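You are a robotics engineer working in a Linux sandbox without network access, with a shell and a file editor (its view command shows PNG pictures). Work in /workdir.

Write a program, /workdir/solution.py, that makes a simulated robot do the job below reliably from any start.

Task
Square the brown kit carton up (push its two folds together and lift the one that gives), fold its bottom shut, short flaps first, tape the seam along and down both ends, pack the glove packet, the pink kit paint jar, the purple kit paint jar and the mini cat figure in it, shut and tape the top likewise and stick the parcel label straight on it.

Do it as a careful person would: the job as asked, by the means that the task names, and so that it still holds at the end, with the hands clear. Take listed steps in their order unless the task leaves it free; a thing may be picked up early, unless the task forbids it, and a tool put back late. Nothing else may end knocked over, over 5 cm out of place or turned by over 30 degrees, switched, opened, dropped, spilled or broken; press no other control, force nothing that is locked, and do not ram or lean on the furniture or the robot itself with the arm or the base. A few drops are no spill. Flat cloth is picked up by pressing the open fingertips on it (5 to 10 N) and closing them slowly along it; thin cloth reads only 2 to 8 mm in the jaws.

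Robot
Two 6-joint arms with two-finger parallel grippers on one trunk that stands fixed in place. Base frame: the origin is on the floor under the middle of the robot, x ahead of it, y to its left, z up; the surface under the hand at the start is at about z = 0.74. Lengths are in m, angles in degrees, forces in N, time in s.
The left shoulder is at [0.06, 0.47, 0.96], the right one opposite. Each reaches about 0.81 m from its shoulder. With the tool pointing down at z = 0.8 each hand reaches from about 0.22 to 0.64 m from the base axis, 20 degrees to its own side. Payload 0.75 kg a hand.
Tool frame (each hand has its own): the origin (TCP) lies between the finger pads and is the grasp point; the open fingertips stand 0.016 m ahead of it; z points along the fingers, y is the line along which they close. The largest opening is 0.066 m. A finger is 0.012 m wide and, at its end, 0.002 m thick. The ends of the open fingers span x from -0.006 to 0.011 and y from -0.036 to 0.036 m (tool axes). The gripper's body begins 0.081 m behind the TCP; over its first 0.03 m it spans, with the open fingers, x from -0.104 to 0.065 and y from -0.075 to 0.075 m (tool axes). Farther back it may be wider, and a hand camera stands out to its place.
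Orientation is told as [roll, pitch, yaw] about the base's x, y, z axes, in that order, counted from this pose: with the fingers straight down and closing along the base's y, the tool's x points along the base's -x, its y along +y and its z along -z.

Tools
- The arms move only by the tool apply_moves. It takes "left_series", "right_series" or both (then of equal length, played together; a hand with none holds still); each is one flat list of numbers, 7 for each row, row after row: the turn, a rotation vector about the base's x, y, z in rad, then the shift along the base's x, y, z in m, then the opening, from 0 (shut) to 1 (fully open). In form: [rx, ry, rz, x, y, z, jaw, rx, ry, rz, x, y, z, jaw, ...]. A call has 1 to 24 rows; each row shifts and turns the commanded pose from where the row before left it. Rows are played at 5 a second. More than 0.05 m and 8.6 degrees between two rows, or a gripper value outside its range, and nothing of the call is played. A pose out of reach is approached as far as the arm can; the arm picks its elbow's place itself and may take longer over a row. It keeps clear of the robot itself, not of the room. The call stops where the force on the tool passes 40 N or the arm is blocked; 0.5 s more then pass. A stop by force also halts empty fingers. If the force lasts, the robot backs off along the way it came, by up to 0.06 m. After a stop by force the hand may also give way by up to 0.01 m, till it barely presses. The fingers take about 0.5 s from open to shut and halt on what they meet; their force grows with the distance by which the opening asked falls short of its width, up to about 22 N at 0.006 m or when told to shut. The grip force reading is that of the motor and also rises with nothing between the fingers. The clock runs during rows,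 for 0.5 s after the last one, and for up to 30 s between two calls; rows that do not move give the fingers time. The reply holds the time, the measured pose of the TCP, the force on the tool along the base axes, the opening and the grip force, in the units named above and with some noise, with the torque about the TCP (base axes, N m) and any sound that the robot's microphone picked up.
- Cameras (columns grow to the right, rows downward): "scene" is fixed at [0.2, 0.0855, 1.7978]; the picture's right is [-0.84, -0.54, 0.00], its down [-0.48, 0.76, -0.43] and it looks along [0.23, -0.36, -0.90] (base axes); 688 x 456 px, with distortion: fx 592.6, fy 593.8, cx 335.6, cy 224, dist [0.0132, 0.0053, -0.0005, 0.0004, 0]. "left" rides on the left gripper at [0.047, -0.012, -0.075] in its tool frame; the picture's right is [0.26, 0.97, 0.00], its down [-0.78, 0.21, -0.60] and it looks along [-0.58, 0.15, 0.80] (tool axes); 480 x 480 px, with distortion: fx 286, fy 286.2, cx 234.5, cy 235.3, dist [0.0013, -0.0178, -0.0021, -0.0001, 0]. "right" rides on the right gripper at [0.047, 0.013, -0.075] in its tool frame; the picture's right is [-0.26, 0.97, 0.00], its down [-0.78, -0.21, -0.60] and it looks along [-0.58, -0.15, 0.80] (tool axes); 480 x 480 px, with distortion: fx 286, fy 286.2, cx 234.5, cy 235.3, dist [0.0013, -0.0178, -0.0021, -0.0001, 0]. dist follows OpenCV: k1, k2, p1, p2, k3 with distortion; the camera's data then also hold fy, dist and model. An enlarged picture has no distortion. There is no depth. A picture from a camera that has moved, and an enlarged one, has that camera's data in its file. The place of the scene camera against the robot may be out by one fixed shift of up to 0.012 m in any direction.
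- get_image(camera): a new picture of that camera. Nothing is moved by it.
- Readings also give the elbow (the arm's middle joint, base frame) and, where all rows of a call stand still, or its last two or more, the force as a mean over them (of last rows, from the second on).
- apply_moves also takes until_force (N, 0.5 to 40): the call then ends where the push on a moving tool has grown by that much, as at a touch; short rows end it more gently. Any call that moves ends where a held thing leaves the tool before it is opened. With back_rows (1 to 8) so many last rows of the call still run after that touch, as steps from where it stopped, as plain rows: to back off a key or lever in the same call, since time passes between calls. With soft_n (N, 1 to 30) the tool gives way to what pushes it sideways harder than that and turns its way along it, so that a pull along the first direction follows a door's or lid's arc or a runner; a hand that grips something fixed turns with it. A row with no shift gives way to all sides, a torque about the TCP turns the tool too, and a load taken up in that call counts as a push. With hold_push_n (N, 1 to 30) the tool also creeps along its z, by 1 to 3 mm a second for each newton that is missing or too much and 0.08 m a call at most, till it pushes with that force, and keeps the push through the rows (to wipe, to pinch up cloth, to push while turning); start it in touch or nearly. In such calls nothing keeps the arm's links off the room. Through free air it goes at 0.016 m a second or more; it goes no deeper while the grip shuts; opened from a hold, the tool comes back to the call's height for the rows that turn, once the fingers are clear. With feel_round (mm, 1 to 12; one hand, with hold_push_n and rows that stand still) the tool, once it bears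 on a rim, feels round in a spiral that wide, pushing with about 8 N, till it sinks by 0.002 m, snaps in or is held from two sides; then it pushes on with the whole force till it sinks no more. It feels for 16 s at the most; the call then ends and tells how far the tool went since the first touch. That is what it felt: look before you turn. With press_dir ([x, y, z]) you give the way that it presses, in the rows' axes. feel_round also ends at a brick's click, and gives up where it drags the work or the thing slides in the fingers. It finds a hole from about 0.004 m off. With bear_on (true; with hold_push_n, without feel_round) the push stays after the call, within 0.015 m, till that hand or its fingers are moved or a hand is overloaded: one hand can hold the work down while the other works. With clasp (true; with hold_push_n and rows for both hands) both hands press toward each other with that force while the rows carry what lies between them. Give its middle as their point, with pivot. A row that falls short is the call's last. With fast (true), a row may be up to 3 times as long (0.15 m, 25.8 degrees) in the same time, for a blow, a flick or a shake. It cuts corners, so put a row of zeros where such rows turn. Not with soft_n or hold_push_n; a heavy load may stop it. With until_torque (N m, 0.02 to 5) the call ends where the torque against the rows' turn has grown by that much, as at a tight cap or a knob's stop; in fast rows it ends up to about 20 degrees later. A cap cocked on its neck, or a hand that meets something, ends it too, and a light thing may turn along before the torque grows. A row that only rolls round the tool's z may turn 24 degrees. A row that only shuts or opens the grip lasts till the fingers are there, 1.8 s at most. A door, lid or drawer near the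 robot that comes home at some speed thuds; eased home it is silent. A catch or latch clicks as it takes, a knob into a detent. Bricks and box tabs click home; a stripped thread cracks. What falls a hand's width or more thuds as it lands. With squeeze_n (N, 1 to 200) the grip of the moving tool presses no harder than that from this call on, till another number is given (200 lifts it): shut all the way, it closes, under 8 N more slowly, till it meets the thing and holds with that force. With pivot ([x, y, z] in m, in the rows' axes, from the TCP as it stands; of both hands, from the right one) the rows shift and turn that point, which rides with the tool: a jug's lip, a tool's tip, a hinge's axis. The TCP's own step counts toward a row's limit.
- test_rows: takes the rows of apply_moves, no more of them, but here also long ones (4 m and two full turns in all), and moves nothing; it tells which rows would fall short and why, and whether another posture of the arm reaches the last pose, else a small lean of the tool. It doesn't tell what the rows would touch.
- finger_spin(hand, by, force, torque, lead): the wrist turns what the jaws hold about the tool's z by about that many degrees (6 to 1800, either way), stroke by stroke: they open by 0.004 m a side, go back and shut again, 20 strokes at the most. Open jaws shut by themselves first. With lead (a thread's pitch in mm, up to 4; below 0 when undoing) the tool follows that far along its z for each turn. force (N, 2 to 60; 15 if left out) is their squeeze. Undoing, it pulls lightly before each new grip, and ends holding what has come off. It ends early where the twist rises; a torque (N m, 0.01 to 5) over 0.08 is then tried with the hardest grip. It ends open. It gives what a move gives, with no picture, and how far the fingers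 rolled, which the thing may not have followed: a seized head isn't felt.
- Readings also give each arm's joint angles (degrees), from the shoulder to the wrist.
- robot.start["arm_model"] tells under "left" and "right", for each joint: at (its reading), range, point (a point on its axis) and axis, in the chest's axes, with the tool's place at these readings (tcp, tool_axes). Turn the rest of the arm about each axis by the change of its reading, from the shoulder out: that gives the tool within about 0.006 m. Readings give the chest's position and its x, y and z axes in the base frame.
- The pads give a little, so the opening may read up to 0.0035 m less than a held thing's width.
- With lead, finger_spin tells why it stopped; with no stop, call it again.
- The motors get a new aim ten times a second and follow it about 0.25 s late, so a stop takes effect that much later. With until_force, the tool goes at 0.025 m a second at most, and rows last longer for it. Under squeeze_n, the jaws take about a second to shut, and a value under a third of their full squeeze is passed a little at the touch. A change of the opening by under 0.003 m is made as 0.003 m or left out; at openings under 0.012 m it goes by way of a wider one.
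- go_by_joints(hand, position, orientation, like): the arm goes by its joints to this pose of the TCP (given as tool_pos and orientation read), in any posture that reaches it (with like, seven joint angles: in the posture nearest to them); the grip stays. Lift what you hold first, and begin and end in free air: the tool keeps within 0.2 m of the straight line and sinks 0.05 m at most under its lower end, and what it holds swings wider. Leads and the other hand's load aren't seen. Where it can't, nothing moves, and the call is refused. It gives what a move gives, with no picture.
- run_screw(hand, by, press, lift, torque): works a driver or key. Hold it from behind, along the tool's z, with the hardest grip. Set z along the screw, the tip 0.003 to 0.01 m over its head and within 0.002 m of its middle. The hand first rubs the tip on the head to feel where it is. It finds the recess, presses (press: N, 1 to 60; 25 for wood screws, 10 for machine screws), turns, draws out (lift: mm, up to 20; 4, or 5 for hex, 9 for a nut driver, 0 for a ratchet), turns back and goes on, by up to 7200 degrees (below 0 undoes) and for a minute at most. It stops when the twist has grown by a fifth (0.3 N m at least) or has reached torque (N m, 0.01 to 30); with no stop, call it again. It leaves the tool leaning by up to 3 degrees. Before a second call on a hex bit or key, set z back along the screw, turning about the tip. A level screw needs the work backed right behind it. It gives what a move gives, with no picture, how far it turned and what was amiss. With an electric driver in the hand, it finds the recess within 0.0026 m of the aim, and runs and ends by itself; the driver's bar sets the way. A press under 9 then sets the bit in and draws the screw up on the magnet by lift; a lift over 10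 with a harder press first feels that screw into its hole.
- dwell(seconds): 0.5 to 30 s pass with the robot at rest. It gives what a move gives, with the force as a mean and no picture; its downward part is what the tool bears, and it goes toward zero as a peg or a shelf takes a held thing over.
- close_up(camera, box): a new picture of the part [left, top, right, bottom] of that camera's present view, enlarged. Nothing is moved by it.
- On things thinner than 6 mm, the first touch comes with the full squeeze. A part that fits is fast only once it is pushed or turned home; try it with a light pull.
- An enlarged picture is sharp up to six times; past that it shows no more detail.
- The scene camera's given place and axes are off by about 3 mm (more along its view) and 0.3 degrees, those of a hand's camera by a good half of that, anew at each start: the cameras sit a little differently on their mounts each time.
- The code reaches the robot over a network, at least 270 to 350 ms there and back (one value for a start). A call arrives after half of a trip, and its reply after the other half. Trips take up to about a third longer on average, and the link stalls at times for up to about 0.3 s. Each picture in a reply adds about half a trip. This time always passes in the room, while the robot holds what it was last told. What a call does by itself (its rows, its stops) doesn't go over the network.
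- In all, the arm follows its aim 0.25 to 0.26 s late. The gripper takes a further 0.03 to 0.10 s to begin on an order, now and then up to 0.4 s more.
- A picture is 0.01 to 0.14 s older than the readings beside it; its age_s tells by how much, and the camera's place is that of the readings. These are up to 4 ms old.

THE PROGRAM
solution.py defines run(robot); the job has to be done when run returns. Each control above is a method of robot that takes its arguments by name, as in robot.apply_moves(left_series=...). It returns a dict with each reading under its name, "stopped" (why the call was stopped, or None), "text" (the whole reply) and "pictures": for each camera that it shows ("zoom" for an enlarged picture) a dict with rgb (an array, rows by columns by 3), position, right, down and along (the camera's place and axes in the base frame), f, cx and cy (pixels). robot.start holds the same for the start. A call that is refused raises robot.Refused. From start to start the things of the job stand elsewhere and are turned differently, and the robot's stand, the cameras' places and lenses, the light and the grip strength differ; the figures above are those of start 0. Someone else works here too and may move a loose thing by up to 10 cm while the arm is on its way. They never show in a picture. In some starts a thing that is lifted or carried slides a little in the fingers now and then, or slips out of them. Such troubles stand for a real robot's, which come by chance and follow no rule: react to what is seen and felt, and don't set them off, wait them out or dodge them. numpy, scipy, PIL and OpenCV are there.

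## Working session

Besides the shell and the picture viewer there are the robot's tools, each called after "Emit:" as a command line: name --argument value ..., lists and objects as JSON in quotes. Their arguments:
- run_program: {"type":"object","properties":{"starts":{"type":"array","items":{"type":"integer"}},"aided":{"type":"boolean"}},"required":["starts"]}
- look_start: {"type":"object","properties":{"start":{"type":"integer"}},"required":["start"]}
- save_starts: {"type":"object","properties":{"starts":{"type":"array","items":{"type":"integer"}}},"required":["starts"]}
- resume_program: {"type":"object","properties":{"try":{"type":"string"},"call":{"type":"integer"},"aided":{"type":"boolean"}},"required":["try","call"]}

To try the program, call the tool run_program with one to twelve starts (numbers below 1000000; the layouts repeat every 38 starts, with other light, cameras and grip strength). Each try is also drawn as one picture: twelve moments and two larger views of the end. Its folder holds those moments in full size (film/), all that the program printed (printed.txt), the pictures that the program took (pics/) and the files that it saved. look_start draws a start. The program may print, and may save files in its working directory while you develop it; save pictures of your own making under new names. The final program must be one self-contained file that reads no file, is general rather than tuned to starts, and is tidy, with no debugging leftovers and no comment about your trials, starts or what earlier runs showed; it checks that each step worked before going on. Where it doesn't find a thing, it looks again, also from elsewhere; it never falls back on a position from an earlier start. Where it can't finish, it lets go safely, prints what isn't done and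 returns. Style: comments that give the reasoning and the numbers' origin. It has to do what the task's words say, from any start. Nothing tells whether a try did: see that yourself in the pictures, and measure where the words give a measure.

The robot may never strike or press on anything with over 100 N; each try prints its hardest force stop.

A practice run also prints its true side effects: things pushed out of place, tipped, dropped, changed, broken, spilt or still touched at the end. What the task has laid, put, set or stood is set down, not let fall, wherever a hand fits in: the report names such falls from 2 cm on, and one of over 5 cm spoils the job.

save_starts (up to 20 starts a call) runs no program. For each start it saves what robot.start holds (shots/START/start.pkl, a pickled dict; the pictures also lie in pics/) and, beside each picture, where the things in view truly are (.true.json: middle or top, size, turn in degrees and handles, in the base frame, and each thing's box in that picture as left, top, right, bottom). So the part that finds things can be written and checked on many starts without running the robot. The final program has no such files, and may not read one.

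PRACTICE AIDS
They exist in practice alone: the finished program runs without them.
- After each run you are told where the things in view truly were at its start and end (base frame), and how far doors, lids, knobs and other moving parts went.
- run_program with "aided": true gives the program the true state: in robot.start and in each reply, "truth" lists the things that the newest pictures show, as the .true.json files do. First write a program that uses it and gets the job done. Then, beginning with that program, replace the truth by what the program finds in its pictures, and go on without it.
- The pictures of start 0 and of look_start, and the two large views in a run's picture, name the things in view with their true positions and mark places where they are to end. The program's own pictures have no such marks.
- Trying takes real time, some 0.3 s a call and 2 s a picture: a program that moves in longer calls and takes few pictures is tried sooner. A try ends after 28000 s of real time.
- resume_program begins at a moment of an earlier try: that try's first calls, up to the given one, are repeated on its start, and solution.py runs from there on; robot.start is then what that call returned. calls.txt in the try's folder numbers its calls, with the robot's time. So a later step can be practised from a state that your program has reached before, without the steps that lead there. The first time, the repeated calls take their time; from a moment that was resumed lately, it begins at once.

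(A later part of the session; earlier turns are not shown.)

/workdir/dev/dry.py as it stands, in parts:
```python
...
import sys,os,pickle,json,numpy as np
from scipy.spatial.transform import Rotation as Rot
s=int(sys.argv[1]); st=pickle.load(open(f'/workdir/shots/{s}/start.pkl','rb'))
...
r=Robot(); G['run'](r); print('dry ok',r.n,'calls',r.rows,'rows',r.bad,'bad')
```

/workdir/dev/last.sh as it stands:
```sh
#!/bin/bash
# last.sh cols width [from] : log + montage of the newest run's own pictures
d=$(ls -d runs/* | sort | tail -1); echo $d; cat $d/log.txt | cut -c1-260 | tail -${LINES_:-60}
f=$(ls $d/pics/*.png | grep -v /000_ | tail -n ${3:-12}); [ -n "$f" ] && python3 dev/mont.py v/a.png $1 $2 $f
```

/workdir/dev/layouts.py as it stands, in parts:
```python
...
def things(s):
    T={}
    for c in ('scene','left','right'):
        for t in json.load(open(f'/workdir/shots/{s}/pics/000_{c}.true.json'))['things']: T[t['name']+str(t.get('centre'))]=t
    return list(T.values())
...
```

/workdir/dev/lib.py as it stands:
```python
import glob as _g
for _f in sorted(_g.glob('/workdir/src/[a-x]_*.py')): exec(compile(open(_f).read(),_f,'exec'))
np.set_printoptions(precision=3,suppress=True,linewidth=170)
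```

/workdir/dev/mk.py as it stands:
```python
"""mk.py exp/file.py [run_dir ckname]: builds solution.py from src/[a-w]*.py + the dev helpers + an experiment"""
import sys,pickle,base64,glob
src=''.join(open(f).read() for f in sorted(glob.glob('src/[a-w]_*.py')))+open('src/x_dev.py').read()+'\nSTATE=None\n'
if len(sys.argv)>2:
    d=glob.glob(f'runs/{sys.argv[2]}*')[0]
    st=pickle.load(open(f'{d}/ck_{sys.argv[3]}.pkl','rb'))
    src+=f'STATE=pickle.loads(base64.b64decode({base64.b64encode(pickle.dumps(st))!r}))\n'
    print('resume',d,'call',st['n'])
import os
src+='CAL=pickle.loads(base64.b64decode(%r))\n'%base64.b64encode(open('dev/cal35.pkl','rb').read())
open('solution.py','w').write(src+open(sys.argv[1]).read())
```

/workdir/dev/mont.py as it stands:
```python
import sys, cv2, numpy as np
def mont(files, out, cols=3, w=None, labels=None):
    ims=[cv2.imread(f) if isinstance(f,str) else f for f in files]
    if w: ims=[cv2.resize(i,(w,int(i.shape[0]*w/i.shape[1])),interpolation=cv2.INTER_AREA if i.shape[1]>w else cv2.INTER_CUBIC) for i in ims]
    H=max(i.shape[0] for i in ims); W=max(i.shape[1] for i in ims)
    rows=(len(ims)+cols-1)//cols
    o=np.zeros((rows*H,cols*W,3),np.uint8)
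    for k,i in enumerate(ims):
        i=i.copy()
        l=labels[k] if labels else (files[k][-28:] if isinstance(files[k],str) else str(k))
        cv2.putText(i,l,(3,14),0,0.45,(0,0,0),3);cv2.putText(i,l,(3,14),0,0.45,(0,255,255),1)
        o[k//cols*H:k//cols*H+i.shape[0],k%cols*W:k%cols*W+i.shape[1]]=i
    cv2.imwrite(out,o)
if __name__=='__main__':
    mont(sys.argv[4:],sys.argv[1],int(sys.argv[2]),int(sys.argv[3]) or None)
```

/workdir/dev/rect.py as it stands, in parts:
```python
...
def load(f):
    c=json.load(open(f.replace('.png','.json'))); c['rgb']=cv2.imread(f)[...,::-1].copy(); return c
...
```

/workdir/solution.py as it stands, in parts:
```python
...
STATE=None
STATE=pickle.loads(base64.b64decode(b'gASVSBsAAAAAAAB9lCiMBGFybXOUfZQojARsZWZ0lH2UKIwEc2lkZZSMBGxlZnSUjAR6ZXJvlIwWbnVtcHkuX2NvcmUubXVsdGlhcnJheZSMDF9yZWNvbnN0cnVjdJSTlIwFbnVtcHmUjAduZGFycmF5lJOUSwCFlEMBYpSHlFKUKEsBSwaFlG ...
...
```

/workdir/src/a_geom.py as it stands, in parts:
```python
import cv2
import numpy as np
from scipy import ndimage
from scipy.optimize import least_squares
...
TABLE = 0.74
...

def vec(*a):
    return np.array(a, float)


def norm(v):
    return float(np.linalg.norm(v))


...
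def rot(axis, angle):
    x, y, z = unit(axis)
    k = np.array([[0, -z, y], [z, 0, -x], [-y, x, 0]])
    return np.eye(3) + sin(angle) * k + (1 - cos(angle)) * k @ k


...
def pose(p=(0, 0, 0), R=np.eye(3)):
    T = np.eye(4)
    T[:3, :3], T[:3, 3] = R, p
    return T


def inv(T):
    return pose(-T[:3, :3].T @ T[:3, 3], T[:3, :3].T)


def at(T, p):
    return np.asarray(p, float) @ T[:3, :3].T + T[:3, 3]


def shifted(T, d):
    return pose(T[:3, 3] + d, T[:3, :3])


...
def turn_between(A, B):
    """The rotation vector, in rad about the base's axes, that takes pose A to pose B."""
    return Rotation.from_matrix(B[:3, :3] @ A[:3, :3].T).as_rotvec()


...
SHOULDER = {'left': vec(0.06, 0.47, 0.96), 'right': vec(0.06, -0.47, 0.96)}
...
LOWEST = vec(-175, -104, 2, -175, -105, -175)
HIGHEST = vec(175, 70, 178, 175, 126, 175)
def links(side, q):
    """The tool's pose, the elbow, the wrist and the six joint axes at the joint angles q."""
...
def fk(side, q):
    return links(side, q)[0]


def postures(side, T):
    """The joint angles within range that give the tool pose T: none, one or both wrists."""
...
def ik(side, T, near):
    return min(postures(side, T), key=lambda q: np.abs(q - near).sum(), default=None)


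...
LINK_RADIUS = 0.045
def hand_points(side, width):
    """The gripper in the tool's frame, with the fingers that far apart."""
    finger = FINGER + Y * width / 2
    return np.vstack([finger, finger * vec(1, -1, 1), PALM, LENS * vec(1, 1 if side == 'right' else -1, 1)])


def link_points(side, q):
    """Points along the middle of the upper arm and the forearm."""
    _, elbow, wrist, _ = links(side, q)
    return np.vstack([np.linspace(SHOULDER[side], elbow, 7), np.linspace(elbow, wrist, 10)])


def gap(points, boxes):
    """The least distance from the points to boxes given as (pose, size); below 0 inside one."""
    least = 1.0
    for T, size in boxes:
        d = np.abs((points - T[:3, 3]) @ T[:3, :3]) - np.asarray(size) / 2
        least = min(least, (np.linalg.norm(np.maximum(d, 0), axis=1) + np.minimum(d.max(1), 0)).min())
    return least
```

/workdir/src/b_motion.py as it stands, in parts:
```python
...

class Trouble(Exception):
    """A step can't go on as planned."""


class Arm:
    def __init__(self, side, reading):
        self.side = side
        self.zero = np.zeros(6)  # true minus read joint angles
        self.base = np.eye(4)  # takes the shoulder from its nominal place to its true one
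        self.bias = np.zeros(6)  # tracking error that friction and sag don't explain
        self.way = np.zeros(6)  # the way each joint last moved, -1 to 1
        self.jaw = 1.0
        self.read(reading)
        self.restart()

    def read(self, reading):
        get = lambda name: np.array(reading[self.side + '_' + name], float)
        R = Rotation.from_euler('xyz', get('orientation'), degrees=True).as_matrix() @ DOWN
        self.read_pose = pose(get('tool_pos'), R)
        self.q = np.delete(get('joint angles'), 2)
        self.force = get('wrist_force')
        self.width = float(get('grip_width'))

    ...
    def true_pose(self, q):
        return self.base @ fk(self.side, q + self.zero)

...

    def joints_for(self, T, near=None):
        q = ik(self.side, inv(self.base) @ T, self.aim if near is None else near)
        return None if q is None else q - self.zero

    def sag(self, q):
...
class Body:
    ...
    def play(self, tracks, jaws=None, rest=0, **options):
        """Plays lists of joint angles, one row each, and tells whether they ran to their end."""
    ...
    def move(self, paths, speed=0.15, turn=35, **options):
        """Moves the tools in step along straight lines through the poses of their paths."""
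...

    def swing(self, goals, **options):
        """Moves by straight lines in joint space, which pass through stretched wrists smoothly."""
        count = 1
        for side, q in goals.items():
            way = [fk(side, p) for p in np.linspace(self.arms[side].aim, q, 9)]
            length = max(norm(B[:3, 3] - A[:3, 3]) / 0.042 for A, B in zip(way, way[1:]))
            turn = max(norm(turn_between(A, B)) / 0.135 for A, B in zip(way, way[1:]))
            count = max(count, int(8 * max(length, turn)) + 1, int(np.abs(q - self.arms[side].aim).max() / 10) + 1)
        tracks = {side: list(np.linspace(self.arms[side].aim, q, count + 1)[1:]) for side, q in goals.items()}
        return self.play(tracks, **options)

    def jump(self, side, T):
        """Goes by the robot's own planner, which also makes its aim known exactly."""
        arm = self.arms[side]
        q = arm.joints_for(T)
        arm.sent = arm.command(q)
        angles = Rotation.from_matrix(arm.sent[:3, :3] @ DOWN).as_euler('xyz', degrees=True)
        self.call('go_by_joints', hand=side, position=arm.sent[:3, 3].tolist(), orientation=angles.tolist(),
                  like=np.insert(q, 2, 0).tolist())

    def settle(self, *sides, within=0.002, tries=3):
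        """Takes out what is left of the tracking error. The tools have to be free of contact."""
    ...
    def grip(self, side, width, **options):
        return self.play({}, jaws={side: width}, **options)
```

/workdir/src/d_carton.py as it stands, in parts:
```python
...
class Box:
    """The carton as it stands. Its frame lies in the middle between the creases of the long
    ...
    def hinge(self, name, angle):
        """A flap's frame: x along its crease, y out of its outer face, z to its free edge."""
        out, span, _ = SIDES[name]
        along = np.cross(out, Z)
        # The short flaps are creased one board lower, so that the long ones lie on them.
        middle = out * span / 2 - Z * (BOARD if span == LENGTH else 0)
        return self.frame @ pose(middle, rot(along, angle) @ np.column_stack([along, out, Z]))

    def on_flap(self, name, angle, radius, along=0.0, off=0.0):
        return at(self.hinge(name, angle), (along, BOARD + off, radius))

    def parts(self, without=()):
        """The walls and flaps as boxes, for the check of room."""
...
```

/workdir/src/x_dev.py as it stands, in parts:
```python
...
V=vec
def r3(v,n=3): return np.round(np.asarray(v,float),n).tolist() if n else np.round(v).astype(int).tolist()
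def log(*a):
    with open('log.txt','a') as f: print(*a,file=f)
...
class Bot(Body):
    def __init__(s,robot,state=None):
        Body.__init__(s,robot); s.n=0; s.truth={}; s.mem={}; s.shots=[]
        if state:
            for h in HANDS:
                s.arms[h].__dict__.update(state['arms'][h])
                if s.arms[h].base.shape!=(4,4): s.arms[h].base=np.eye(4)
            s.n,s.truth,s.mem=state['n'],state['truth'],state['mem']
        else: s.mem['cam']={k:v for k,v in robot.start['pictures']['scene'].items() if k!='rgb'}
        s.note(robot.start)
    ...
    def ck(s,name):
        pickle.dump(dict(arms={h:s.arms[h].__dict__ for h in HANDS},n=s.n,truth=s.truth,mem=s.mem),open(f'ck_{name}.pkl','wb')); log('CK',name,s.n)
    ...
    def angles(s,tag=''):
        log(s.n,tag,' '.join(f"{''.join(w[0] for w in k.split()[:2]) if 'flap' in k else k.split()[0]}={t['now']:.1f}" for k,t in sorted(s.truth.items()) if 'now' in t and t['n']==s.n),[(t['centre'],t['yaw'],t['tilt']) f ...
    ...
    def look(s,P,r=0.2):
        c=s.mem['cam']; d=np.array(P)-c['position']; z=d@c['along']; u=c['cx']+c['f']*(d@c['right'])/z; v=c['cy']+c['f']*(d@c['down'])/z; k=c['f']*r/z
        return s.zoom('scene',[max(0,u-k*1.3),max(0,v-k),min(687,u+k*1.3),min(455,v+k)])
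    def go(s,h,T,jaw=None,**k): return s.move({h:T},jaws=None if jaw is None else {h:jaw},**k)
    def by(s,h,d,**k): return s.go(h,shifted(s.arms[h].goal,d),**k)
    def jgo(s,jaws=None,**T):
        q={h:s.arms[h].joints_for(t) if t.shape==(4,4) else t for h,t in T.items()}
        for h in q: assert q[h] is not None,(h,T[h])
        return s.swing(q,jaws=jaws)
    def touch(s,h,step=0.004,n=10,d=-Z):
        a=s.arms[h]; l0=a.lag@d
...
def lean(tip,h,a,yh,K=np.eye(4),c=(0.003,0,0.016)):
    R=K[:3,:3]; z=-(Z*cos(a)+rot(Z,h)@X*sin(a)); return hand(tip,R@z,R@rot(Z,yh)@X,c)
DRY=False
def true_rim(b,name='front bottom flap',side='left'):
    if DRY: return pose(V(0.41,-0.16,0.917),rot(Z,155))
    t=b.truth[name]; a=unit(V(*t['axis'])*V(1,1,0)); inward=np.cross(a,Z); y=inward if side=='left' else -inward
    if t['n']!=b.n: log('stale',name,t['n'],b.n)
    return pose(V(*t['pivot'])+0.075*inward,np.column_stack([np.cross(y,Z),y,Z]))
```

```bash
cd /workdir && cat > exp/e20.py <<'EOF'
def run(robot):
    b=Bot(robot,STATE); C=V(0.39,-0.10,0.9)
    def W(tag): log(tag,'L',r3(b.left.lag*1e3,0),'R',r3(b.right.lag*1e3,0)); b.angles()
    bx=Box(pose(V(0.39,-0.10,0.917),rot(Z,155)))
    HL=inv(Box(true_rim(b)).hinge('left',b.truth['front bottom flap']['now']))@b.left.tcp
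    HR=inv(Box(true_rim(b,'back bottom flap','right')).hinge('right',b.truth['back bottom flap']['now']))@b.right.tcp
    if DRY: HL=inv(bx.hinge('left',-13))@shifted(b.left.tcp,V(-0.06,0.08,0)); HR=inv(bx.hinge('right',0))@shifted(b.right.tcp,V(-0.034,0.068,0))
    a=bx.frame[:3,0]
    def Lp(g,s=0): return shifted(bx.hinge('left',-g)@HL,s*a)
    def Rp(g,s=0): return shifted(bx.hinge('right',-g)@HR,s*a)
    b.move(dict(left=Lp(3),right=Rp(0)),speed=0.05); W('sq')
    b.grip('right',0.04,rest=2); b.by('right',0.1*Z); W('free'); b.ck('hold'); b.look(C,0.25)
    if not DRY: bx=Box(true_rim(b))
    path=[(0,.066,-.05),(15,.066,-.05),(30,.066,-.05),(45,.064,-.045),(60,.06,-.04),(75,.052,-.025),(90,.045,-.01),(110,.04,0),(130,.035,0)]
    R=lambda th,r,al,off=0: lean(bx.on_flap('far',th,r,al,off),90,10,180,bx.frame)
    b.go('right',shifted(R(*path[0],0.025),0.06*Z),jaw=0); b.go('right',R(*path[0],0.025)); b.settle('right')
    for k in (0,2,4,6,8):
        ok=b.move(dict(right=[R(*p) for p in path[k:k+2]]),speed=0.05); W(f'far{path[k:k+2][-1][0]}'); assert ok
        if k in (2,8): b.look(C,0.25)
    b.by('right',0.12*Z); W('up'); b.ck('far'); b.look(C,0.25)
EOF
python3 dev/mk.py exp/e20.py 044 both && python3 dev/dry.py 35
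```

```text
resume runs/044_start35 call 133Traceback (most recent call last):
  File "/workdir/dev/dry.py", line 40, in <module>
    r=Robot(); G['run'](r); print('dry ok',r.n,'calls',r.rows,'rows',r.bad,'bad')
               ~~~~~~~~^^^
  File "solution.py", line 601, in run
    b.go('right',shifted(R(*path[0],0.025),0.06*Z),jaw=0); b.go('right',R(*path[0],0.025)); b.settle('right')
    ~~~~^^^^^^^^^^^^^^^^^^^^^^^^^^^^^^^^^^^^^^^^^^^^^^^^^
  File "solution.py", line 525, in go
    def go(s,h,T,jaw=None,**k): return s.move({h:T},jaws=None if jaw is None else {h:jaw},**k)
                                       ~~~~~~^^^^^^^^^^^^^^^^^^^^^^^^^^^^^^^^^^^^^^^^^^^^^^^^^
  File "solution.py", line 310, in move
    raise Trouble(f'the {side} hand cannot reach {np.round(T[:3, 3], 2)}')
Trouble: the right hand cannot reach [ 0.53 -0.12  1.05]
```

Emit:
resume_program --try "runs/044_start35" --call 133 --aided true

```text
start 35: the program crashed; ended at 242 s after 4 calls; force stops 0; side effects: kit carton front bottom is still touched; picture: runs/046_start35/film.png
truly, at the start (base frame, m): brown kit carton middle [0.474, -0.105, 0.742], turned -90.0 degrees; glove packet middle [0.44, 0.348, 0.753], turned 91.0 degrees; brown kit carton inside top [0.429, -0.105, 0.818], turned -90.0 degrees; kit paint jar middle [0.566, 0.042, 0.765], turned 7.0 degrees; kit paint jar middle [0.497, 0.235, 0.765], turned 35.0 degrees; mini cat figure middle [0.352, 0.304, 0.778], turned -99.0 degrees; parcel label middle [0.594, 0.195, 0.815], turned -90.0 degrees; brown kit carton left bottom flap middle [0.389, -0.07, 0.748], turned to 0.0 degrees (shut 90.0, open 0.0); brown kit carton front bottom flap middle [0.385, -0.105, 0.742], turned to 0.0 degrees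 (shut 90.0, open 0.0); label feeder middle [0.62, 0.195, 0.777], turned -90.0 degrees; brown kit carton back bottom flap middle [0.385, -0.255, 0.751], turned to 0.0 degrees (shut 90.0, open 0.0); brown kit carton left wall middle [0.474, -0.07, 0.748], turned to 2.0 degrees (shut 90.0, open 0.0); brown kit carton back wall middle [0.474, -0.255, 0.751], turned to 178.0 degrees (shut 90.0, open 0.0); brown kit carton left top flap middle [0.559, -0.07, 0.748], turned to 0.0 degrees (shut 90.0, open 0.0)
truly, at the end (base frame, m): brown kit carton middle [0.424, -0.032, 0.867], turned 155.0 degrees; glove packet middle [0.44, 0.348, 0.753], turned 91.0 degrees; kit paint jar middle [0.577, 0.111, 0.765], turned 39.0 degrees; kit paint jar middle [0.497, 0.235, 0.765], turned 35.0 degrees; mini cat figure middle [0.352, 0.304, 0.778], turned -99.0 degrees; parcel label middle [0.594, 0.195, 0.815], turned -90.0 degrees; brown kit carton front bottom flap middle [0.425, -0.03, 0.955], turned to -3.1 degrees (shut 90.0, open 0.0); brown kit carton back bottom flap middle [0.357, -0.173, 0.955], turned to -3.8 degrees (shut 90.0, open 0.0); brown kit carton right bottom flap middle [0.29, -0.054, 0.951], turned to 0.6 degrees (shut 90.0, open 0.0); brown kit carton left bottom flap middle [0.492, -0.149, 0.952], turned to 0.4 degrees (shut 90.0, open 0.0); brown kit carton back wall middle [0.358, -0.17, 0.867], turned to 90.4 degrees (shut 90.0, open 0.0); brown kit carton left wall middle [0.492, -0.149, 0.867], turned to 89.6 degrees (shut 90.0, open 0.0); brown kit carton front top flap middle [0.424, -0.032, 0.778], turned to 1.4 degrees (shut 90.0, open 0.0); brown kit carton left top flap middle [0.491, -0.148, 0.782], turned to 1.3 degrees (shut 90.0, open 0.0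); brown kit carton back top flap middle [0.358, -0.17, 0.778], turned to 0.7 degrees (shut 90.0, open 0.0); label feeder middle [0.62, 0.195, 0.777], turned -90.0 degrees
truly, parts that move: brown kit carton left bottom flap turns from 90 (shut) to 0 (open) degrees: 0 at the start, 0 to 0.4 on the way, 0.4 at the end; brown kit carton front bottom flap turns from 90 (shut) to 0 (open) degrees: 0 at the start, -13.1 to 0 on the way, -3.1 at the end; brown kit carton back bottom flap turns from 90 (shut) to 0 (open) degrees: 0 at the start, -3.8 to 0 on the way, -3.8 at the end; brown kit carton left wall turns from 90 (shut) to 0 (open) degrees: 2 at the start, 2 to 89.6 on the way, 89.6 at the end; brown kit carton back wall turns from 90 (shut) to 0 (open) degrees: 178 at the start, 90.4 to 178 on the way, 90.4 at the end; brown kit carton left top flap turns from 90 (shut) to 0 (open) degrees: 0 at the start, 0 to 1.3 on the way, 1.3 at the end; brown kit carton right bottom flap turns from 90 (shut) to 0 (open) degrees: 0.6 at the start, 0.6 to 0.6 on the way, 0.6 at the end; brown kit carton right wall turns from 90 (shut) to 0 (open) degrees: 79 at the start, 79 to 89.6 on the way, 89.6 at the end
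Traceback (most recent call last):
  File "solution.py", line 601, in run
    b.go('right',shifted(R(*path[0],0.025),0.06*Z),jaw=0); b.go('right',R(*path[0],0.025)); b.settle('right')
    ~~~~^^^^^^^^^^^^^^^^^^^^^^^^^^^^^^^^^^^^^^^^^^^^^^^^^
  File "solution.py", line 525, in go
    def go(s,h,T,jaw=None,**k): return s.move({h:T},jaws=None if jaw is None else {h:jaw},**k)
                                       ~~~~~~^^^^^^^^^^^^^^^^^^^^^^^^^^^^^^^^^^^^^^^^^^^^^^^^^
  File "solution.py", line 310, in move
    raise Trouble(f'the {side} hand cannot reach {np.round(T[:3, 3], 2)}')
<run_path>.Trouble: the right hand cannot reach [ 0.54 -0.12  1.05]
```

```bash
cd /workdir && dev/last.sh 4 400 4
```

```text
runs/046_start35
sq L [5, 2, 0] R [2, -1, 3]
134  bb=-0.8 bt=0.1 back=91.1 fb=-2.1 ft=1.8 lb=0.4 left=88.9 rb=0.6 right=88.9 [([0.427, -0.031, 0.867], 155.0, 89)]
free L [2, 1, 0] R [0, 1, 2]
136  bb=-3.8 back=90.4 fb=-3.1 ft=1.4 lb=0.4 left=89.6 rb=0.6 rt=-1.0 right=89.6 [([0.424, -0.032, 0.867], 155.0, 90)]
CK hold 136
```

View /workdir/v/a.png

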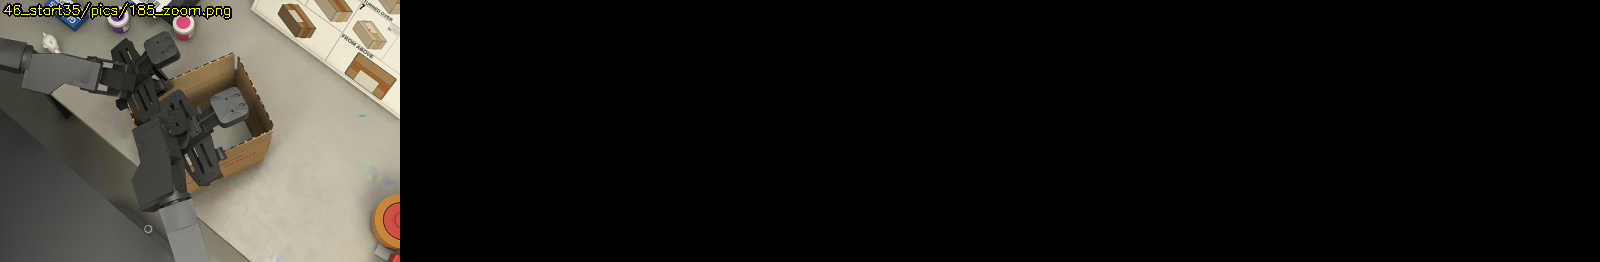

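```bash
cd /workdir && cat >> src/x_dev.py <<'EOF'
from scipy.spatial import cKDTree
import itertools
def qmargin(side,q):
    w=norm(links(side,q)[2]-SHOULDER[side])
    return min(0.595-w,(np.minimum(q-LOWEST,HIGHEST-q)).min()*0.002,(abs(q[4])-8)*0.002)
def other_gap(b,side,q,w,oq=None):
    o=b.arms['left' if side=='right' else 'right']; oq=o.aim if oq is None else oq
    A=at(fk(side,q),hand_points(side,w))[::3]; B=at(fk(o.side,oq),hand_points(o.side,o.width))[::3]
    la,lb=link_points(side,q),link_points(o.side,oq); tb=cKDTree(B); tl=cKDTree(lb)
    return min(tb.query(A)[0].min(),tl.query(A)[0].min()-LINK_RADIUS,tb.query(la)[0].min()-LINK_RADIUS,tl.query(la)[0].min()-2*LINK_RADIUS)
def choose(b,side,make,options,boxes=lambda i:[],w=0,other=True,cap=0.03,tag=''):
    """make(option)->list of poses"""
    arm=b.arms[side]; res=[]; P=hand_points(side,w)
    for o in options:
        Ts=make(o); qs=[]; near=arm.aim*V(1,1,1,0,0,0)+V(0,0,0,0,60,0)
        for T in Ts:
            q=arm.joints_for(T,near)
            if q is None or (qs and np.abs(q-near).max()>70): break
            qs.append(q); near=q
        if len(qs)<len(Ts): continue
        m=min(qmargin(side,q+arm.zero) for q in qs)
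        if m<0: continue
        g=min(gap(at(T,P),boxes(i)) for i,T in enumerate(Ts))
        d=min(other_gap(b,side,q,w) for q in qs[::2]) if other else 1
        res.append((min(m,g,d-0.01,cap)+0.1*min(m,0.06)+0.1*min(g,0.03)+0.1*min(d,0.06)-2e-5*np.abs(qs[0]-arm.aim).sum(),o,m,g,d,qs[0]))
    res.sort(key=lambda r:-r[0]); r=res[0]; log('choose',tag,r[1],r3(r[2:5]),r3(r[5],0),len(res)); return r[1]
EOF
cat > exp/e20.py <<'EOF'
def run(robot):
    b=Bot(robot,STATE); C=V(0.39,-0.10,0.9)
    def W(tag): log(tag,'L',r3(b.left.lag*1e3,0),'R',r3(b.right.lag*1e3,0)); b.angles()
    bx=Box(pose(V(0.39,-0.10,0.917),rot(Z,155)))
    if not DRY: bx=Box(true_rim(b))
    path=[(0,.066,-.045),(15,.066,-.045),(30,.066,-.045),(45,.064,-.04),(60,.06,-.035),(75,.052,-.02),(90,.045,-.005),(110,.04,0),(130,.035,0)]
    mk=lambda name,path,o,off=0:[lean(bx.on_flap(name,th,r,al,off),*o,bx.frame) for th,r,al in path]
    opts=list(itertools.product(range(0,360,30),(10,20,30),(0,180)))
    o=choose(b,'right',lambda o:mk('far',path,o),opts,lambda i:bx.parts(['far']),tag='far')
    T0=mk('far',path,o,0.025)[0]; Ts=mk('far',path,o)
    b.go('right',shifted(T0,0.035*Z),jaw=0); b.go('right',T0); b.settle('right')
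    for k in (0,2,4,6,8):
        ok=b.move(dict(right=Ts[k:k+2]),speed=0.05); W(f'far{path[k:k+2][-1][0]}'); assert ok
        if k in (2,8): b.look(C,0.25)
    b.by('right',0.12*Z); W('up'); b.ck('far'); b.look(C,0.25)
EOF
python3 dev/mk.py exp/e20.py 046 hold && python3 dev/dry.py 35 && grep choose /tmp/dry/log.txt
```

```text
resume runs/046_start35 call 136Traceback (most recent call last):
  File "/workdir/dev/dry.py", line 40, in <module>
    r=Robot(); G['run'](r); print('dry ok',r.n,'calls',r.rows,'rows',r.bad,'bad')
               ~~~~~~~~^^^
  File "solution.py", line 622, in run
    b.go('right',shifted(T0,0.035*Z),jaw=0); b.go('right',T0); b.settle('right')
    ~~~~^^^^^^^^^^^^^^^^^^^^^^^^^^^^^^^^^^^
  File "solution.py", line 525, in go
    def go(s,h,T,jaw=None,**k): return s.move({h:T},jaws=None if jaw is None else {h:jaw},**k)
                                       ~~~~~~^^^^^^^^^^^^^^^^^^^^^^^^^^^^^^^^^^^^^^^^^^^^^^^^^
  File "solution.py", line 310, in move
    raise Trouble(f'the {side} hand cannot reach {np.round(T[:3, 3], 2)}')
Trouble: the right hand cannot reach [ 0.53 -0.13  1.03]
```

```bash
cd /workdir && python3 dev/mont.py v/a.png 2 688 shots/35/pics/000_scene.png shots/2/pics/000_scene.png shots/7/pics/000_scene.png shots/20/pics/000_scene.png && python3 dev/layouts.py | head -45
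```

```text
(no output)
```

View /workdir/v/a.png

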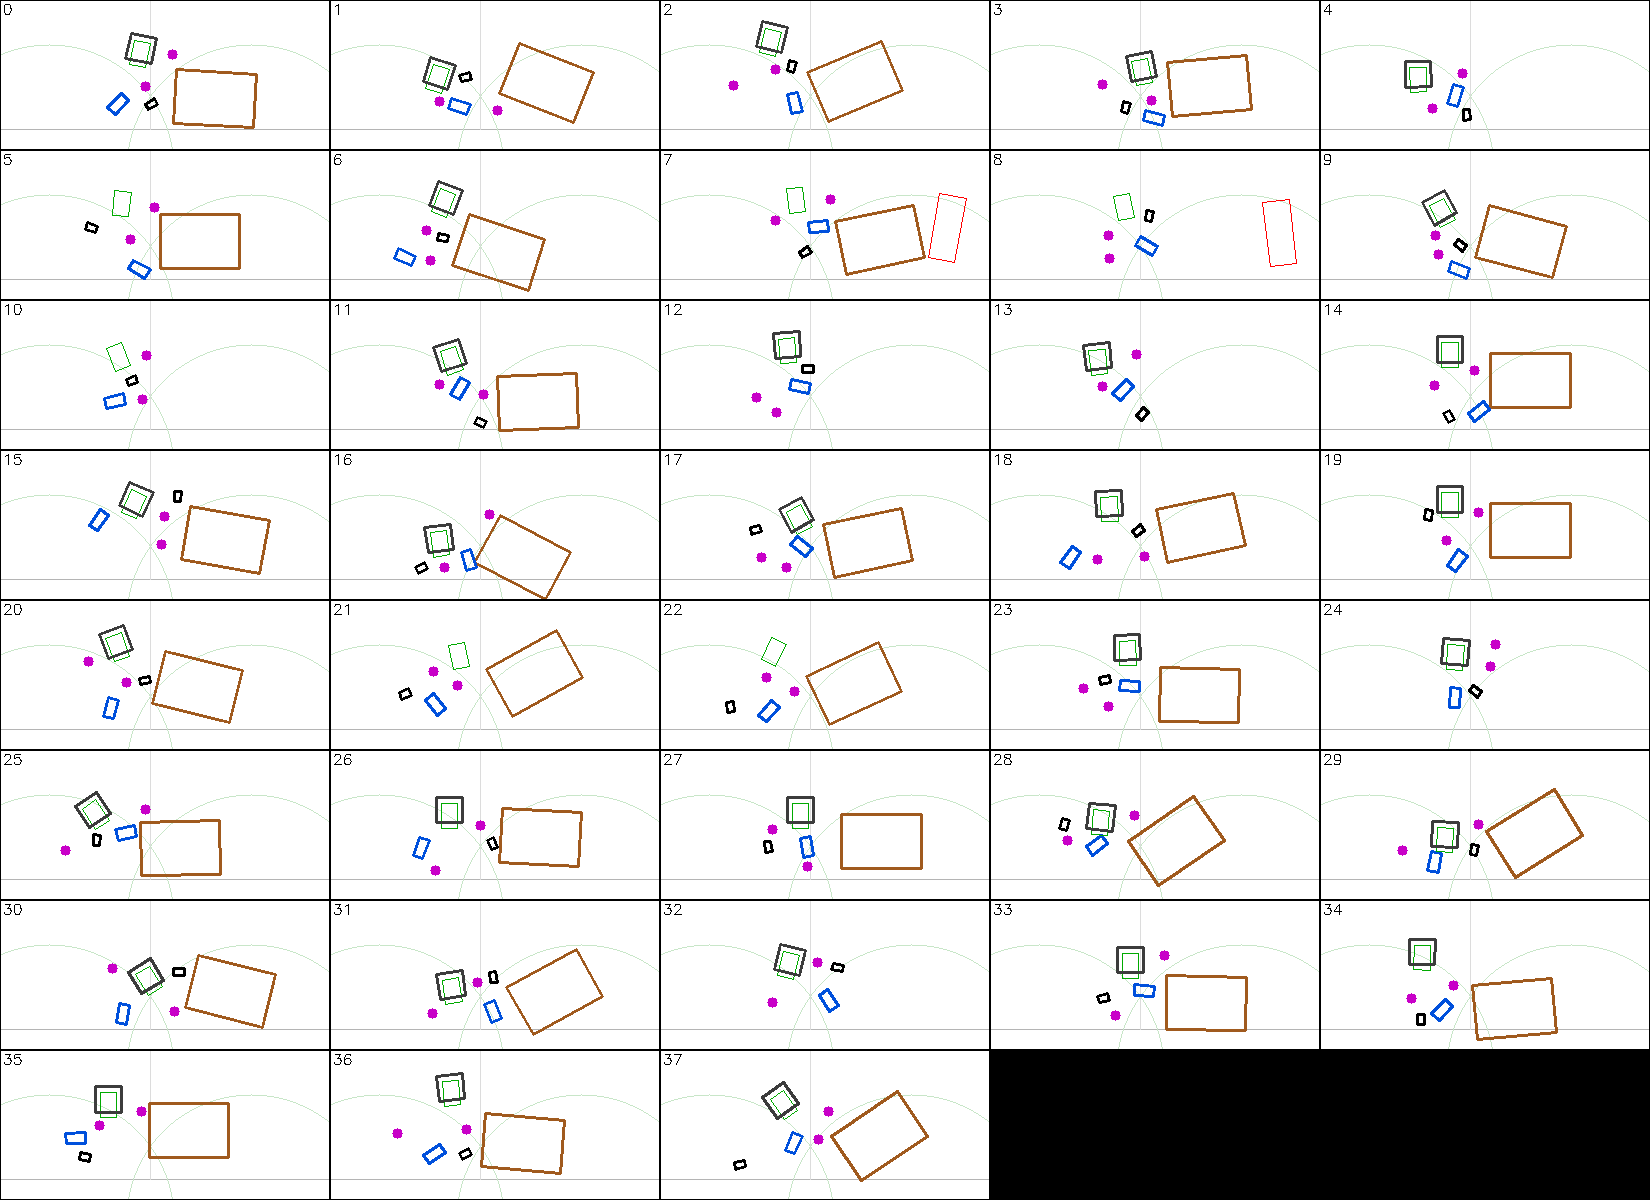

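```bash
cd /workdir && python3 dev/mont.py v/a.png 2 688 shots/35/pics/000_scene.png shots/2/pics/000_scene.png shots/7/pics/000_scene.png shots/20/pics/000_scene.png
```

```text
(no output)
```

View /workdir/v/a.png

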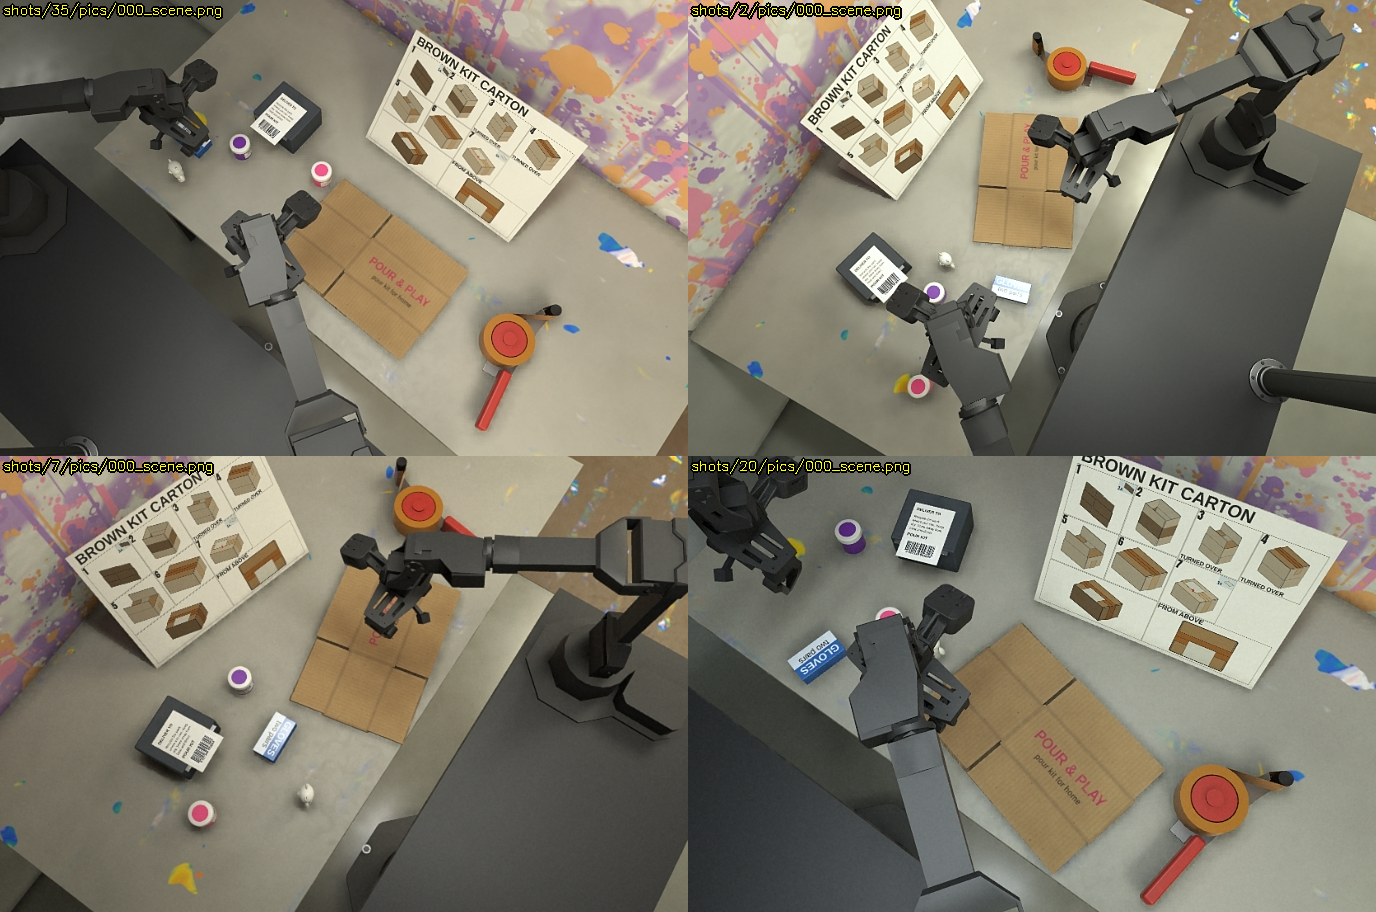

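```bash
cd /workdir && cat src/c_vision.py && cat > /tmp/p.py <<'EOF'
exec(open('/workdir/dev/lib.py').read())
for s,px in ((2,[(502,98),(334,425),(673,153)]),(7,[(557,134),(345,450)]),(35,[(20,140),(340,455)])):
    p=pickle.load(open(f'/workdir/shots/{s}/start.pkl','rb'))['pictures']['scene']
    for z in (0.80,0.833):
        out=[]
        for u,v in px:
            d=np.array(p['along'])+(u-p['cx'])/p['f']*np.array(p['right'])+(v-p['cy'])/p['f']*np.array(p['down']); o=np.array(p['position'])
            out.append(r3((o+d*(z-o[2])/d[2])[:2]))
        print(s,z,out)
EOF
python3 /tmp/p.py
```

```text
# ---------------------------------------------------------------- cameras


def nudge(p, about=np.zeros(3)):
    """A small correction: a shift p[:3] in mm and a turn p[3:] in degrees about a point."""
    R = spin(p[3:])
    return pose(p[:3] / 1000 + about - R @ about, R)


def camera_pose(picture):
    axes = np.column_stack([picture[name] for name in ('right', 'down', 'along')])
    return pose(picture['position'], Rotation.from_matrix(axes).as_matrix())


class View:
    """A picture freed of distortion, with the camera's pose as the robot gave it."""

    def __init__(self, picture):
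        f = picture['f']
        self.K = np.array([[f, 0, picture['cx']], [0, picture.get('fy', f), picture['cy']], [0, 0, 1]])
        rgb = np.asarray(picture['rgb'], np.float32)
        if picture.get('dist') is not None:
            rgb = cv2.undistort(rgb, self.K, np.array(picture['dist'], float))
        self.rgb = rgb
        self.given = self.T = camera_pose(picture)
        self.side = None  # the hand that carries the camera
        self.free = np.ones(rgb.shape[:2], np.float32)  # 0 where the robot hides the room

    def pixels(self, points, T=None):
        local = at(inv(self.T if T is None else T), points)
        return (local[..., :2] / np.maximum(local[..., 2:], 0.005)) * np.diag(self.K)[:2] + self.K[:2, 2]

    def rays(self, pixels):
        xy = (np.asarray(pixels, float) - self.K[:2, 2]) / np.diag(self.K)[:2]
        return np.concatenate([xy, np.ones(xy.shape[:-1] + (1,))], -1) @ self.T[:3, :3].T

    def on_level(self, pixels, z):
        rays = self.rays(pixels)
        return self.T[:3, 3] + rays * ((z - self.T[2, 3]) / rays[..., 2:])

    def hide(self, points, margin=6):
        """Marks the convex hull of these points as hidden."""
        hull = cv2.convexHull(np.clip(self.pixels(points), -3000, 3000).astype(np.int32))
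        cv2.fillConvexPoly(self.free, hull, 0)
        cv2.polylines(self.free, [hull], True, 0, 2 * margin)


def sample(image, pixels):
    """The image's values at pixels given as a table; 0 beyond its border."""
    pixels = np.asarray(pixels, np.float32)
    return cv2.remap(image, pixels[..., 0], pixels[..., 1], cv2.INTER_LINEAR)


def finger_points(width):
    """The corners of each finger in the tool's frame: a thin triangle, 12 mm wide at its end."""
    return [np.array([[x, sign * (width / 2 + y), z] for z, xs, ys in ((0.016, (-0.006, 0.008), (0, 0.003)),
                                                                       (-0.06, (-0.024, 0.024), (0, 0.022)))
                      for x in xs for y in ys]) for sign in (-1, 1)]


def edge_points(edges, step=0.008):
    """Points along edges (from, to), each with a second point that gives the edge's direction."""
    rows = []
    for a, b in edges:
        a, b = np.asarray(a, float), np.asarray(b, float)
        count = max(2, int(norm(b - a) / step))
        rows += [(p, p + 0.002 * unit(b - a)) for p in a + np.outer((np.arange(count) + 0.5) / count, b - a)]
    return np.array(rows)


def find_steps(view, image, points, reach, least):
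    """Looks across each edge, within reach pixels, for where the image falls most steeply.

    Seen from the camera, an edge runs with its bright side on the left. Gives which points had
    such a step, the pixels where it lies and the edges' normals in the picture."""
    here, ahead = view.pixels(points[:, 0]), view.pixels(points[:, 1])
    along = (ahead - here) / np.maximum(np.linalg.norm(ahead - here, axis=1, keepdims=True), 1e-9)
    normal = np.column_stack([-along[:, 1], along[:, 0]])
    offsets = np.arange(-reach - 2, reach + 2.1, 0.5)
    line = here[:, None] + offsets[None, :, None] * normal[:, None]
    profile = np.mean([sample(image, line + k * along[:, None]) for k in (-1.5, 0, 1.5)], 0)
    profile = ndimage.gaussian_filter1d(profile, 1.5, axis=1)
    free = ndimage.minimum_filter1d(sample(view.free, line), 9, axis=1)[:, 3:-3] > 0.99
    fall = np.where(free, profile[:, :-6] - profile[:, 6:], 0)
    best = np.argmax(fall[:, 1:-1] * (1 - 0.3 * (offsets[4:-4] / reach) ** 2), axis=1) + 1
    a, b, c = (fall[np.arange(len(best)), best + k] for k in (-1, 0, 1))
    found = (b > least) & (b >= a) & (b >= c) & (a > 0) & (c > 0) & free[:, free.shape[1] // 2]
    offset = offsets[3:-3][best] + 0.25 * (a - c) / np.minimum(a - 2 * b + c, -1e-9)
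    return found, here + offset[:, None] * normal, normal


2 0.8 [[0.187, -0.583], [0.219, 0.326], [-0.257, -0.632]]
2 0.833 [[0.19, -0.557], [0.221, 0.322], [-0.239, -0.604]]
7 0.8 [[0.183, -0.62], [0.21, 0.142]]
7 0.833 [[0.185, -0.599], [0.211, 0.141]]
35 0.8 [[0.177, 0.628], [0.126, -0.377]]
35 0.833 [[0.177, 0.603], [0.127, -0.377]]
```

```bash
cd /workdir && python3 - <<'EOF'
import re
s=open('src/a_geom.py').read()
s=s.replace("import cv2\nimport numpy as np\n","import itertools\n\nimport cv2\nimport numpy as np\n").replace("from scipy.spatial.transform","from scipy.spatial import cKDTree\nfrom scipy.spatial.transform")
s=s.replace('''    least = 1.0
    for T, size in boxes:
        d = np.abs((points - T[:3, 3]) @ T[:3, :3]) - np.asarray(size) / 2
        least = min(least, (np.linalg.norm(np.maximum(d, 0), axis=1) + np.minimum(d.max(1), 0)).min())
    return least
''','''    least = 0.1
    middle = points.mean(0)
    spread = np.sqrt(((points - middle) ** 2).sum(1).max())
    for T, size in boxes:
        half = np.asarray(size) / 2
        if (np.abs((middle - T[:3, 3]) @ T[:3, :3]) - half).max() - spread < least:
            d = np.abs((points - T[:3, 3]) @ T[:3, :3]) - half
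            d = d[d.max(1) < max(least, 0)]
            if len(d):
                least = min(least, (np.linalg.norm(np.maximum(d, 0), axis=1) + np.minimum(d.max(1), 0)).min())
    return least


def slack(side, q):
    """How far an arm is from stretching, from its joints' ends and from a straight wrist, where
    it would have to whirl. One degree counts as 2 mm."""
    stretch = norm(links(side, q)[2] - SHOULDER[side])
    return min(0.595 - stretch, 0.002 * min(np.minimum(q - LOWEST, HIGHEST - q).min(), q[4] - 8))


# The table, the arms' platform at its farthest, and the leaflet that leans behind the work.
FURNITURE = [(pose((0.7, 0, TABLE - 0.1)), (1.0, 3.0, 0.2)), (pose((-0.02, 0, 0.635)), (0.48, 1.3, 0.4)),
             (pose((0.78, -0.2, 0.86), rot(Y, 15)), (0.14, 0.5, 0.3))]


class Room:
    """What one arm has to keep clear of: the furniture, some boxes and the other arm."""

    def __init__(self, arm, other, boxes, width):
        self.arm, self.boxes = arm, FURNITURE + list(boxes)
        self.points = np.vstack([hand_points(arm.side, width), arm.load])
        self.hand = cKDTree(at(other.goal, np.vstack([hand_points(other.side, other.width), other.load])))
        self.limb = cKDTree(link_points(other.side, other.aim + other.zero))

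    def clearance(self, q):
        points = at(self.arm.true_pose(q), self.points)
        limb = link_points(self.arm.side, q + self.arm.zero)
        near = lambda tree, some: tree.query(some, distance_upper_bound=0.15)[0].min()
        # Both arms may be out of place, so they keep 8 mm more from each other than from things.
        arms = min(near(self.hand, points[::4]), near(self.limb, limb) - 2 * LINK_RADIUS,
                   min(near(self.limb, points[::4]), near(self.hand, limb)) - LINK_RADIUS) - 0.008
        return min(arms, gap(points, self.boxes), gap(limb[4:], self.boxes) - LINK_RADIUS)

    def route(self, start, goal):
        """Joint angles to pass on the way, found by growing a random tree from either end."""
        ends = [(q, self.clearance(q)) for q in (start, goal)]

        def free(a, b):
            count = int(np.abs(b - a).max() / 2.5) + 2
            for k in sorted(range(1, count + 1), key=lambda k: -(k & -k)):
                q = a + (b - a) * k / count
                # 25 mm in the open, less where the way begins or ends close to something.
                need = min([0.025] + [had - 0.003 + 0.001 * np.abs(q - end).max() for end, had in ends])
                if self.clearance(q) < need:
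                    return False
            return True

        if free(start, goal):
            return [goal]
        random = np.random.default_rng(0)
        trees = [[start]], [[goal]]
        for n in range(400):
            scatter = min(6 + n / 4, 35)
            via = start + (goal - start) * random.uniform(-0.1, 1.1)
            via = via + scatter * (random.normal(size=6) * vec(0.6, 0.6, 0.6, 1, 1, 1) - vec(0, 0.6, 0, 0, 0, 0))
            via = np.clip(via, np.maximum(LOWEST, vec(-175, -80, 20, -175, 12, -175)), HIGHEST - 5)
            if self.clearance(via) < 0.025:
                continue
            joined = []
            for tree in trees:
                nearest = sorted(tree[1:], key=lambda way: np.abs(way[-1] - via).sum())[:2]
                joined.append(next((way for way in tree[:1] + nearest if free(way[-1], via)), None))
            if all(way is not None for way in joined):
                return joined[0][1:] + [via] + joined[1][::-1]
            for tree, way in zip(trees, joined):
                if way is not None:
                    tree.append(way + [via])
        raise Trouble(f'the {self.arm.side} hand finds no free way')
''')
s=s.replace('''def vec(*a):''','''class Trouble(Exception):
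    """A step can't go on as planned."""


def vec(*a):''',1)
open('src/a_geom.py','w').write(s)
s=open('src/b_motion.py').read()
s=s.replace('''class Trouble(Exception):
    """A step can't go on as planned."""


''','')
s=s.replace("        self.jaw = 1.0\n","        self.jaw = 1.0\n        self.load = np.zeros((0, 3))  # points on what the hand holds, in the tool's frame\n")
a=s.index('    def swing('); b=s.index('    def jump(')
s=s[:a]+'''    def swing(self, side, stations, **options):
        """Moves by straight lines in joint space, which pass through stretched wrists smoothly."""
        track = [self.arms[side].aim]
        for q in stations:
            way = [fk(side, p) for p in np.linspace(track[-1], q, 9)]
            length = max(norm(B[:3, 3] - A[:3, 3]) / 0.042 for A, B in zip(way, way[1:]))
            turn = max(norm(turn_between(A, B)) / 0.135 for A, B in zip(way, way[1:]))
            count = int(max(8 * length, 8 * turn, np.abs(q - track[-1]).max() / 10)) + 1
            track += list(np.linspace(track[-1], q, count + 1)[1:])
        return self.play({side: track[1:]}, **options)

    def room(self, side, boxes, width=None):
        arm, other = (self.left, self.right) if side == 'left' else (self.right, self.left)
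        return Room(arm, other, boxes, arm.width if width is None else width)

    def travel(self, side, T, boxes, width=None):
        """Takes a hand through free air to T, round these boxes, and sets its opening on the way."""
        arm = self.arms[side]
        goal = arm.joints_for(T, vec(0, 0, 90, 0, 90, 0) + arm.aim * vec(1, 1, 0, 0, 0, 0), bent=True)
        if goal is None:
            raise Trouble(f'the {side} hand cannot reach {np.round(T[:3, 3], 2)}')
        stations = self.room(side, boxes, max(arm.width, width or 0)).route(arm.aim, goal)
        return self.swing(side, stations, jaws=None if width is None else {side: width})

    def choose(self, side, paths, boxes, width=None, enough=0.03):
        """The index of the path, a list of poses, that leaves the arm the most room and reach."""
        arm, room = self.arms[side], self.room(side, boxes, width)
        ranked = []
        for index, path in enumerate(paths):
            track = [arm.joints_for(T, bent=True) for T in path]
            if all(q is not None for q in track) and np.abs(np.diff(track, axis=0)).max(initial=0) < 90:
                reach = min(slack(side, q + arm.zero) for q in track)
                ranked.append((reach, 0.1 * min(reach, 0.06) - 2e-5 * np.abs(track[0] - arm.aim).sum(), index, track))
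        best, choice = -1, None
        for reach, bonus, index, track in sorted(ranked, key=lambda r: -min(r[0], enough) - r[1]):
            score = least = min(reach, enough)
            for q in track[::-1]:
                if score + bonus <= best:
                    break
                score = min(score, room.clearance(q))
            if score + bonus > best and least > 0:
                best, choice = score + bonus, index
                self.found = score, reach, track[0]
        if choice is None:
            raise Trouble(f'the {side} hand cannot reach {np.round(paths[0][0][:3, 3], 2)}')
        return choice

'''+s[b:]
s=s.replace('''    def joints_for(self, T, near=None):
        q = ik(self.side, inv(self.base) @ T, self.aim if near is None else near)
        return None if q is None else q - self.zero
''','''    def joints_for(self, T, near=None, bent=False):
        """The joint angles for T; with bent, those with the wrist bent the usual way."""
        near = self.aim if near is None else near
        found = [q - self.zero for q in postures(self.side, inv(self.base) @ T) if q[4] > 0 or not bent]
        return min(found, key=lambda q: np.abs(q - near).sum(), default=None)
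''').replace("arm.joints_for(T, vec(0, 0, 90, 0, 90, 0) + arm.aim * vec(1, 1, 0, 0, 0, 0), bent=True)","arm.joints_for(T, bent=True)")
open('src/b_motion.py','w').write(s)
s=open('src/x_dev.py').read()
s=s[:s.index('from scipy.spatial import cKDTree')]
s=s.replace("        return s.swing(q,jaws=jaws)\n","        for h in q: s.swing(h,[q[h]],jaws=jaws)\n    def pick(s,h,make,opts,boxes,w=0,tag='',**k):\n        opts=list(opts); o=opts[s.choose(h,[make(o) for o in opts],boxes,w,**k)]; log('choose',tag,o,r3(s.found[:2]),r3(s.found[2],0)); return o\n")
s=s.replace("            s.n,s.truth,s.mem=","                s.arms[h].__dict__.setdefault('load',np.zeros((0,3)))\n            s.n,s.truth,s.mem=")
s+="P=itertools.product\n"
open('src/x_dev.py','w').write(s)
EOF
cat > exp/e20.py <<'EOF'
def run(robot):
    b=Bot(robot,STATE); C=V(0.39,-0.10,0.9)
    def W(tag): log(tag,'L',r3(b.left.lag*1e3,0),'R',r3(b.right.lag*1e3,0)); b.angles()
    bx=Box(pose(V(0.39,-0.10,0.917),rot(Z,155)))
    if not DRY: bx=Box(true_rim(b))
    path=[(0,.066,-.045),(15,.066,-.045),(30,.066,-.045),(45,.064,-.04),(60,.06,-.035),(75,.052,-.02),(90,.045,-.005),(110,.04,0),(130,.035,0)]
    mk=lambda name,path,o,off=0:[lean(bx.on_flap(name,th,r,al,off),*o,bx.frame) for th,r,al in path]
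    opts=list(P(range(0,360,30),(10,20,30),(0,180)))
    def both(name,path,o): return [shifted(mk(name,path,o,0.025)[0],0.02*Z)]+mk(name,path,o)
    o=b.pick('right',lambda o:both('far',path,o),opts,bx.parts(['far'])[:2]+bx.parts(['far'])[3:],tag='far')
    T0=mk('far',path,o,0.025)[0]; Ts=mk('far',path,o)
    b.travel('right',shifted(T0,0.02*Z),bx.parts(),0); b.go('right',T0); b.settle('right')
    for k in (0,2,4,6,8):
        ok=b.move(dict(right=Ts[k:k+2]),speed=0.05); W(f'far{path[k:k+2][-1][0]}'); assert ok
        if k in (2,8): b.look(C,0.25)
    b.by('right',0.11*Z); W('up'); b.ck('far'); b.look(C,0.25)
EOF
python3 dev/mk.py exp/e20.py 046 hold && time python3 dev/dry.py 35 && grep choose /tmp/dry/log.txt
```

```text
resume runs/046_start35 call 136
dry ok 12 calls 43 rows 0 bad
choose far (60, 20, 180) [0.005, 0.022] [38, 35, 50, -4, 76, 150]
real	0m0.696s
user	0m0.745s
sys	0m0.087s
```

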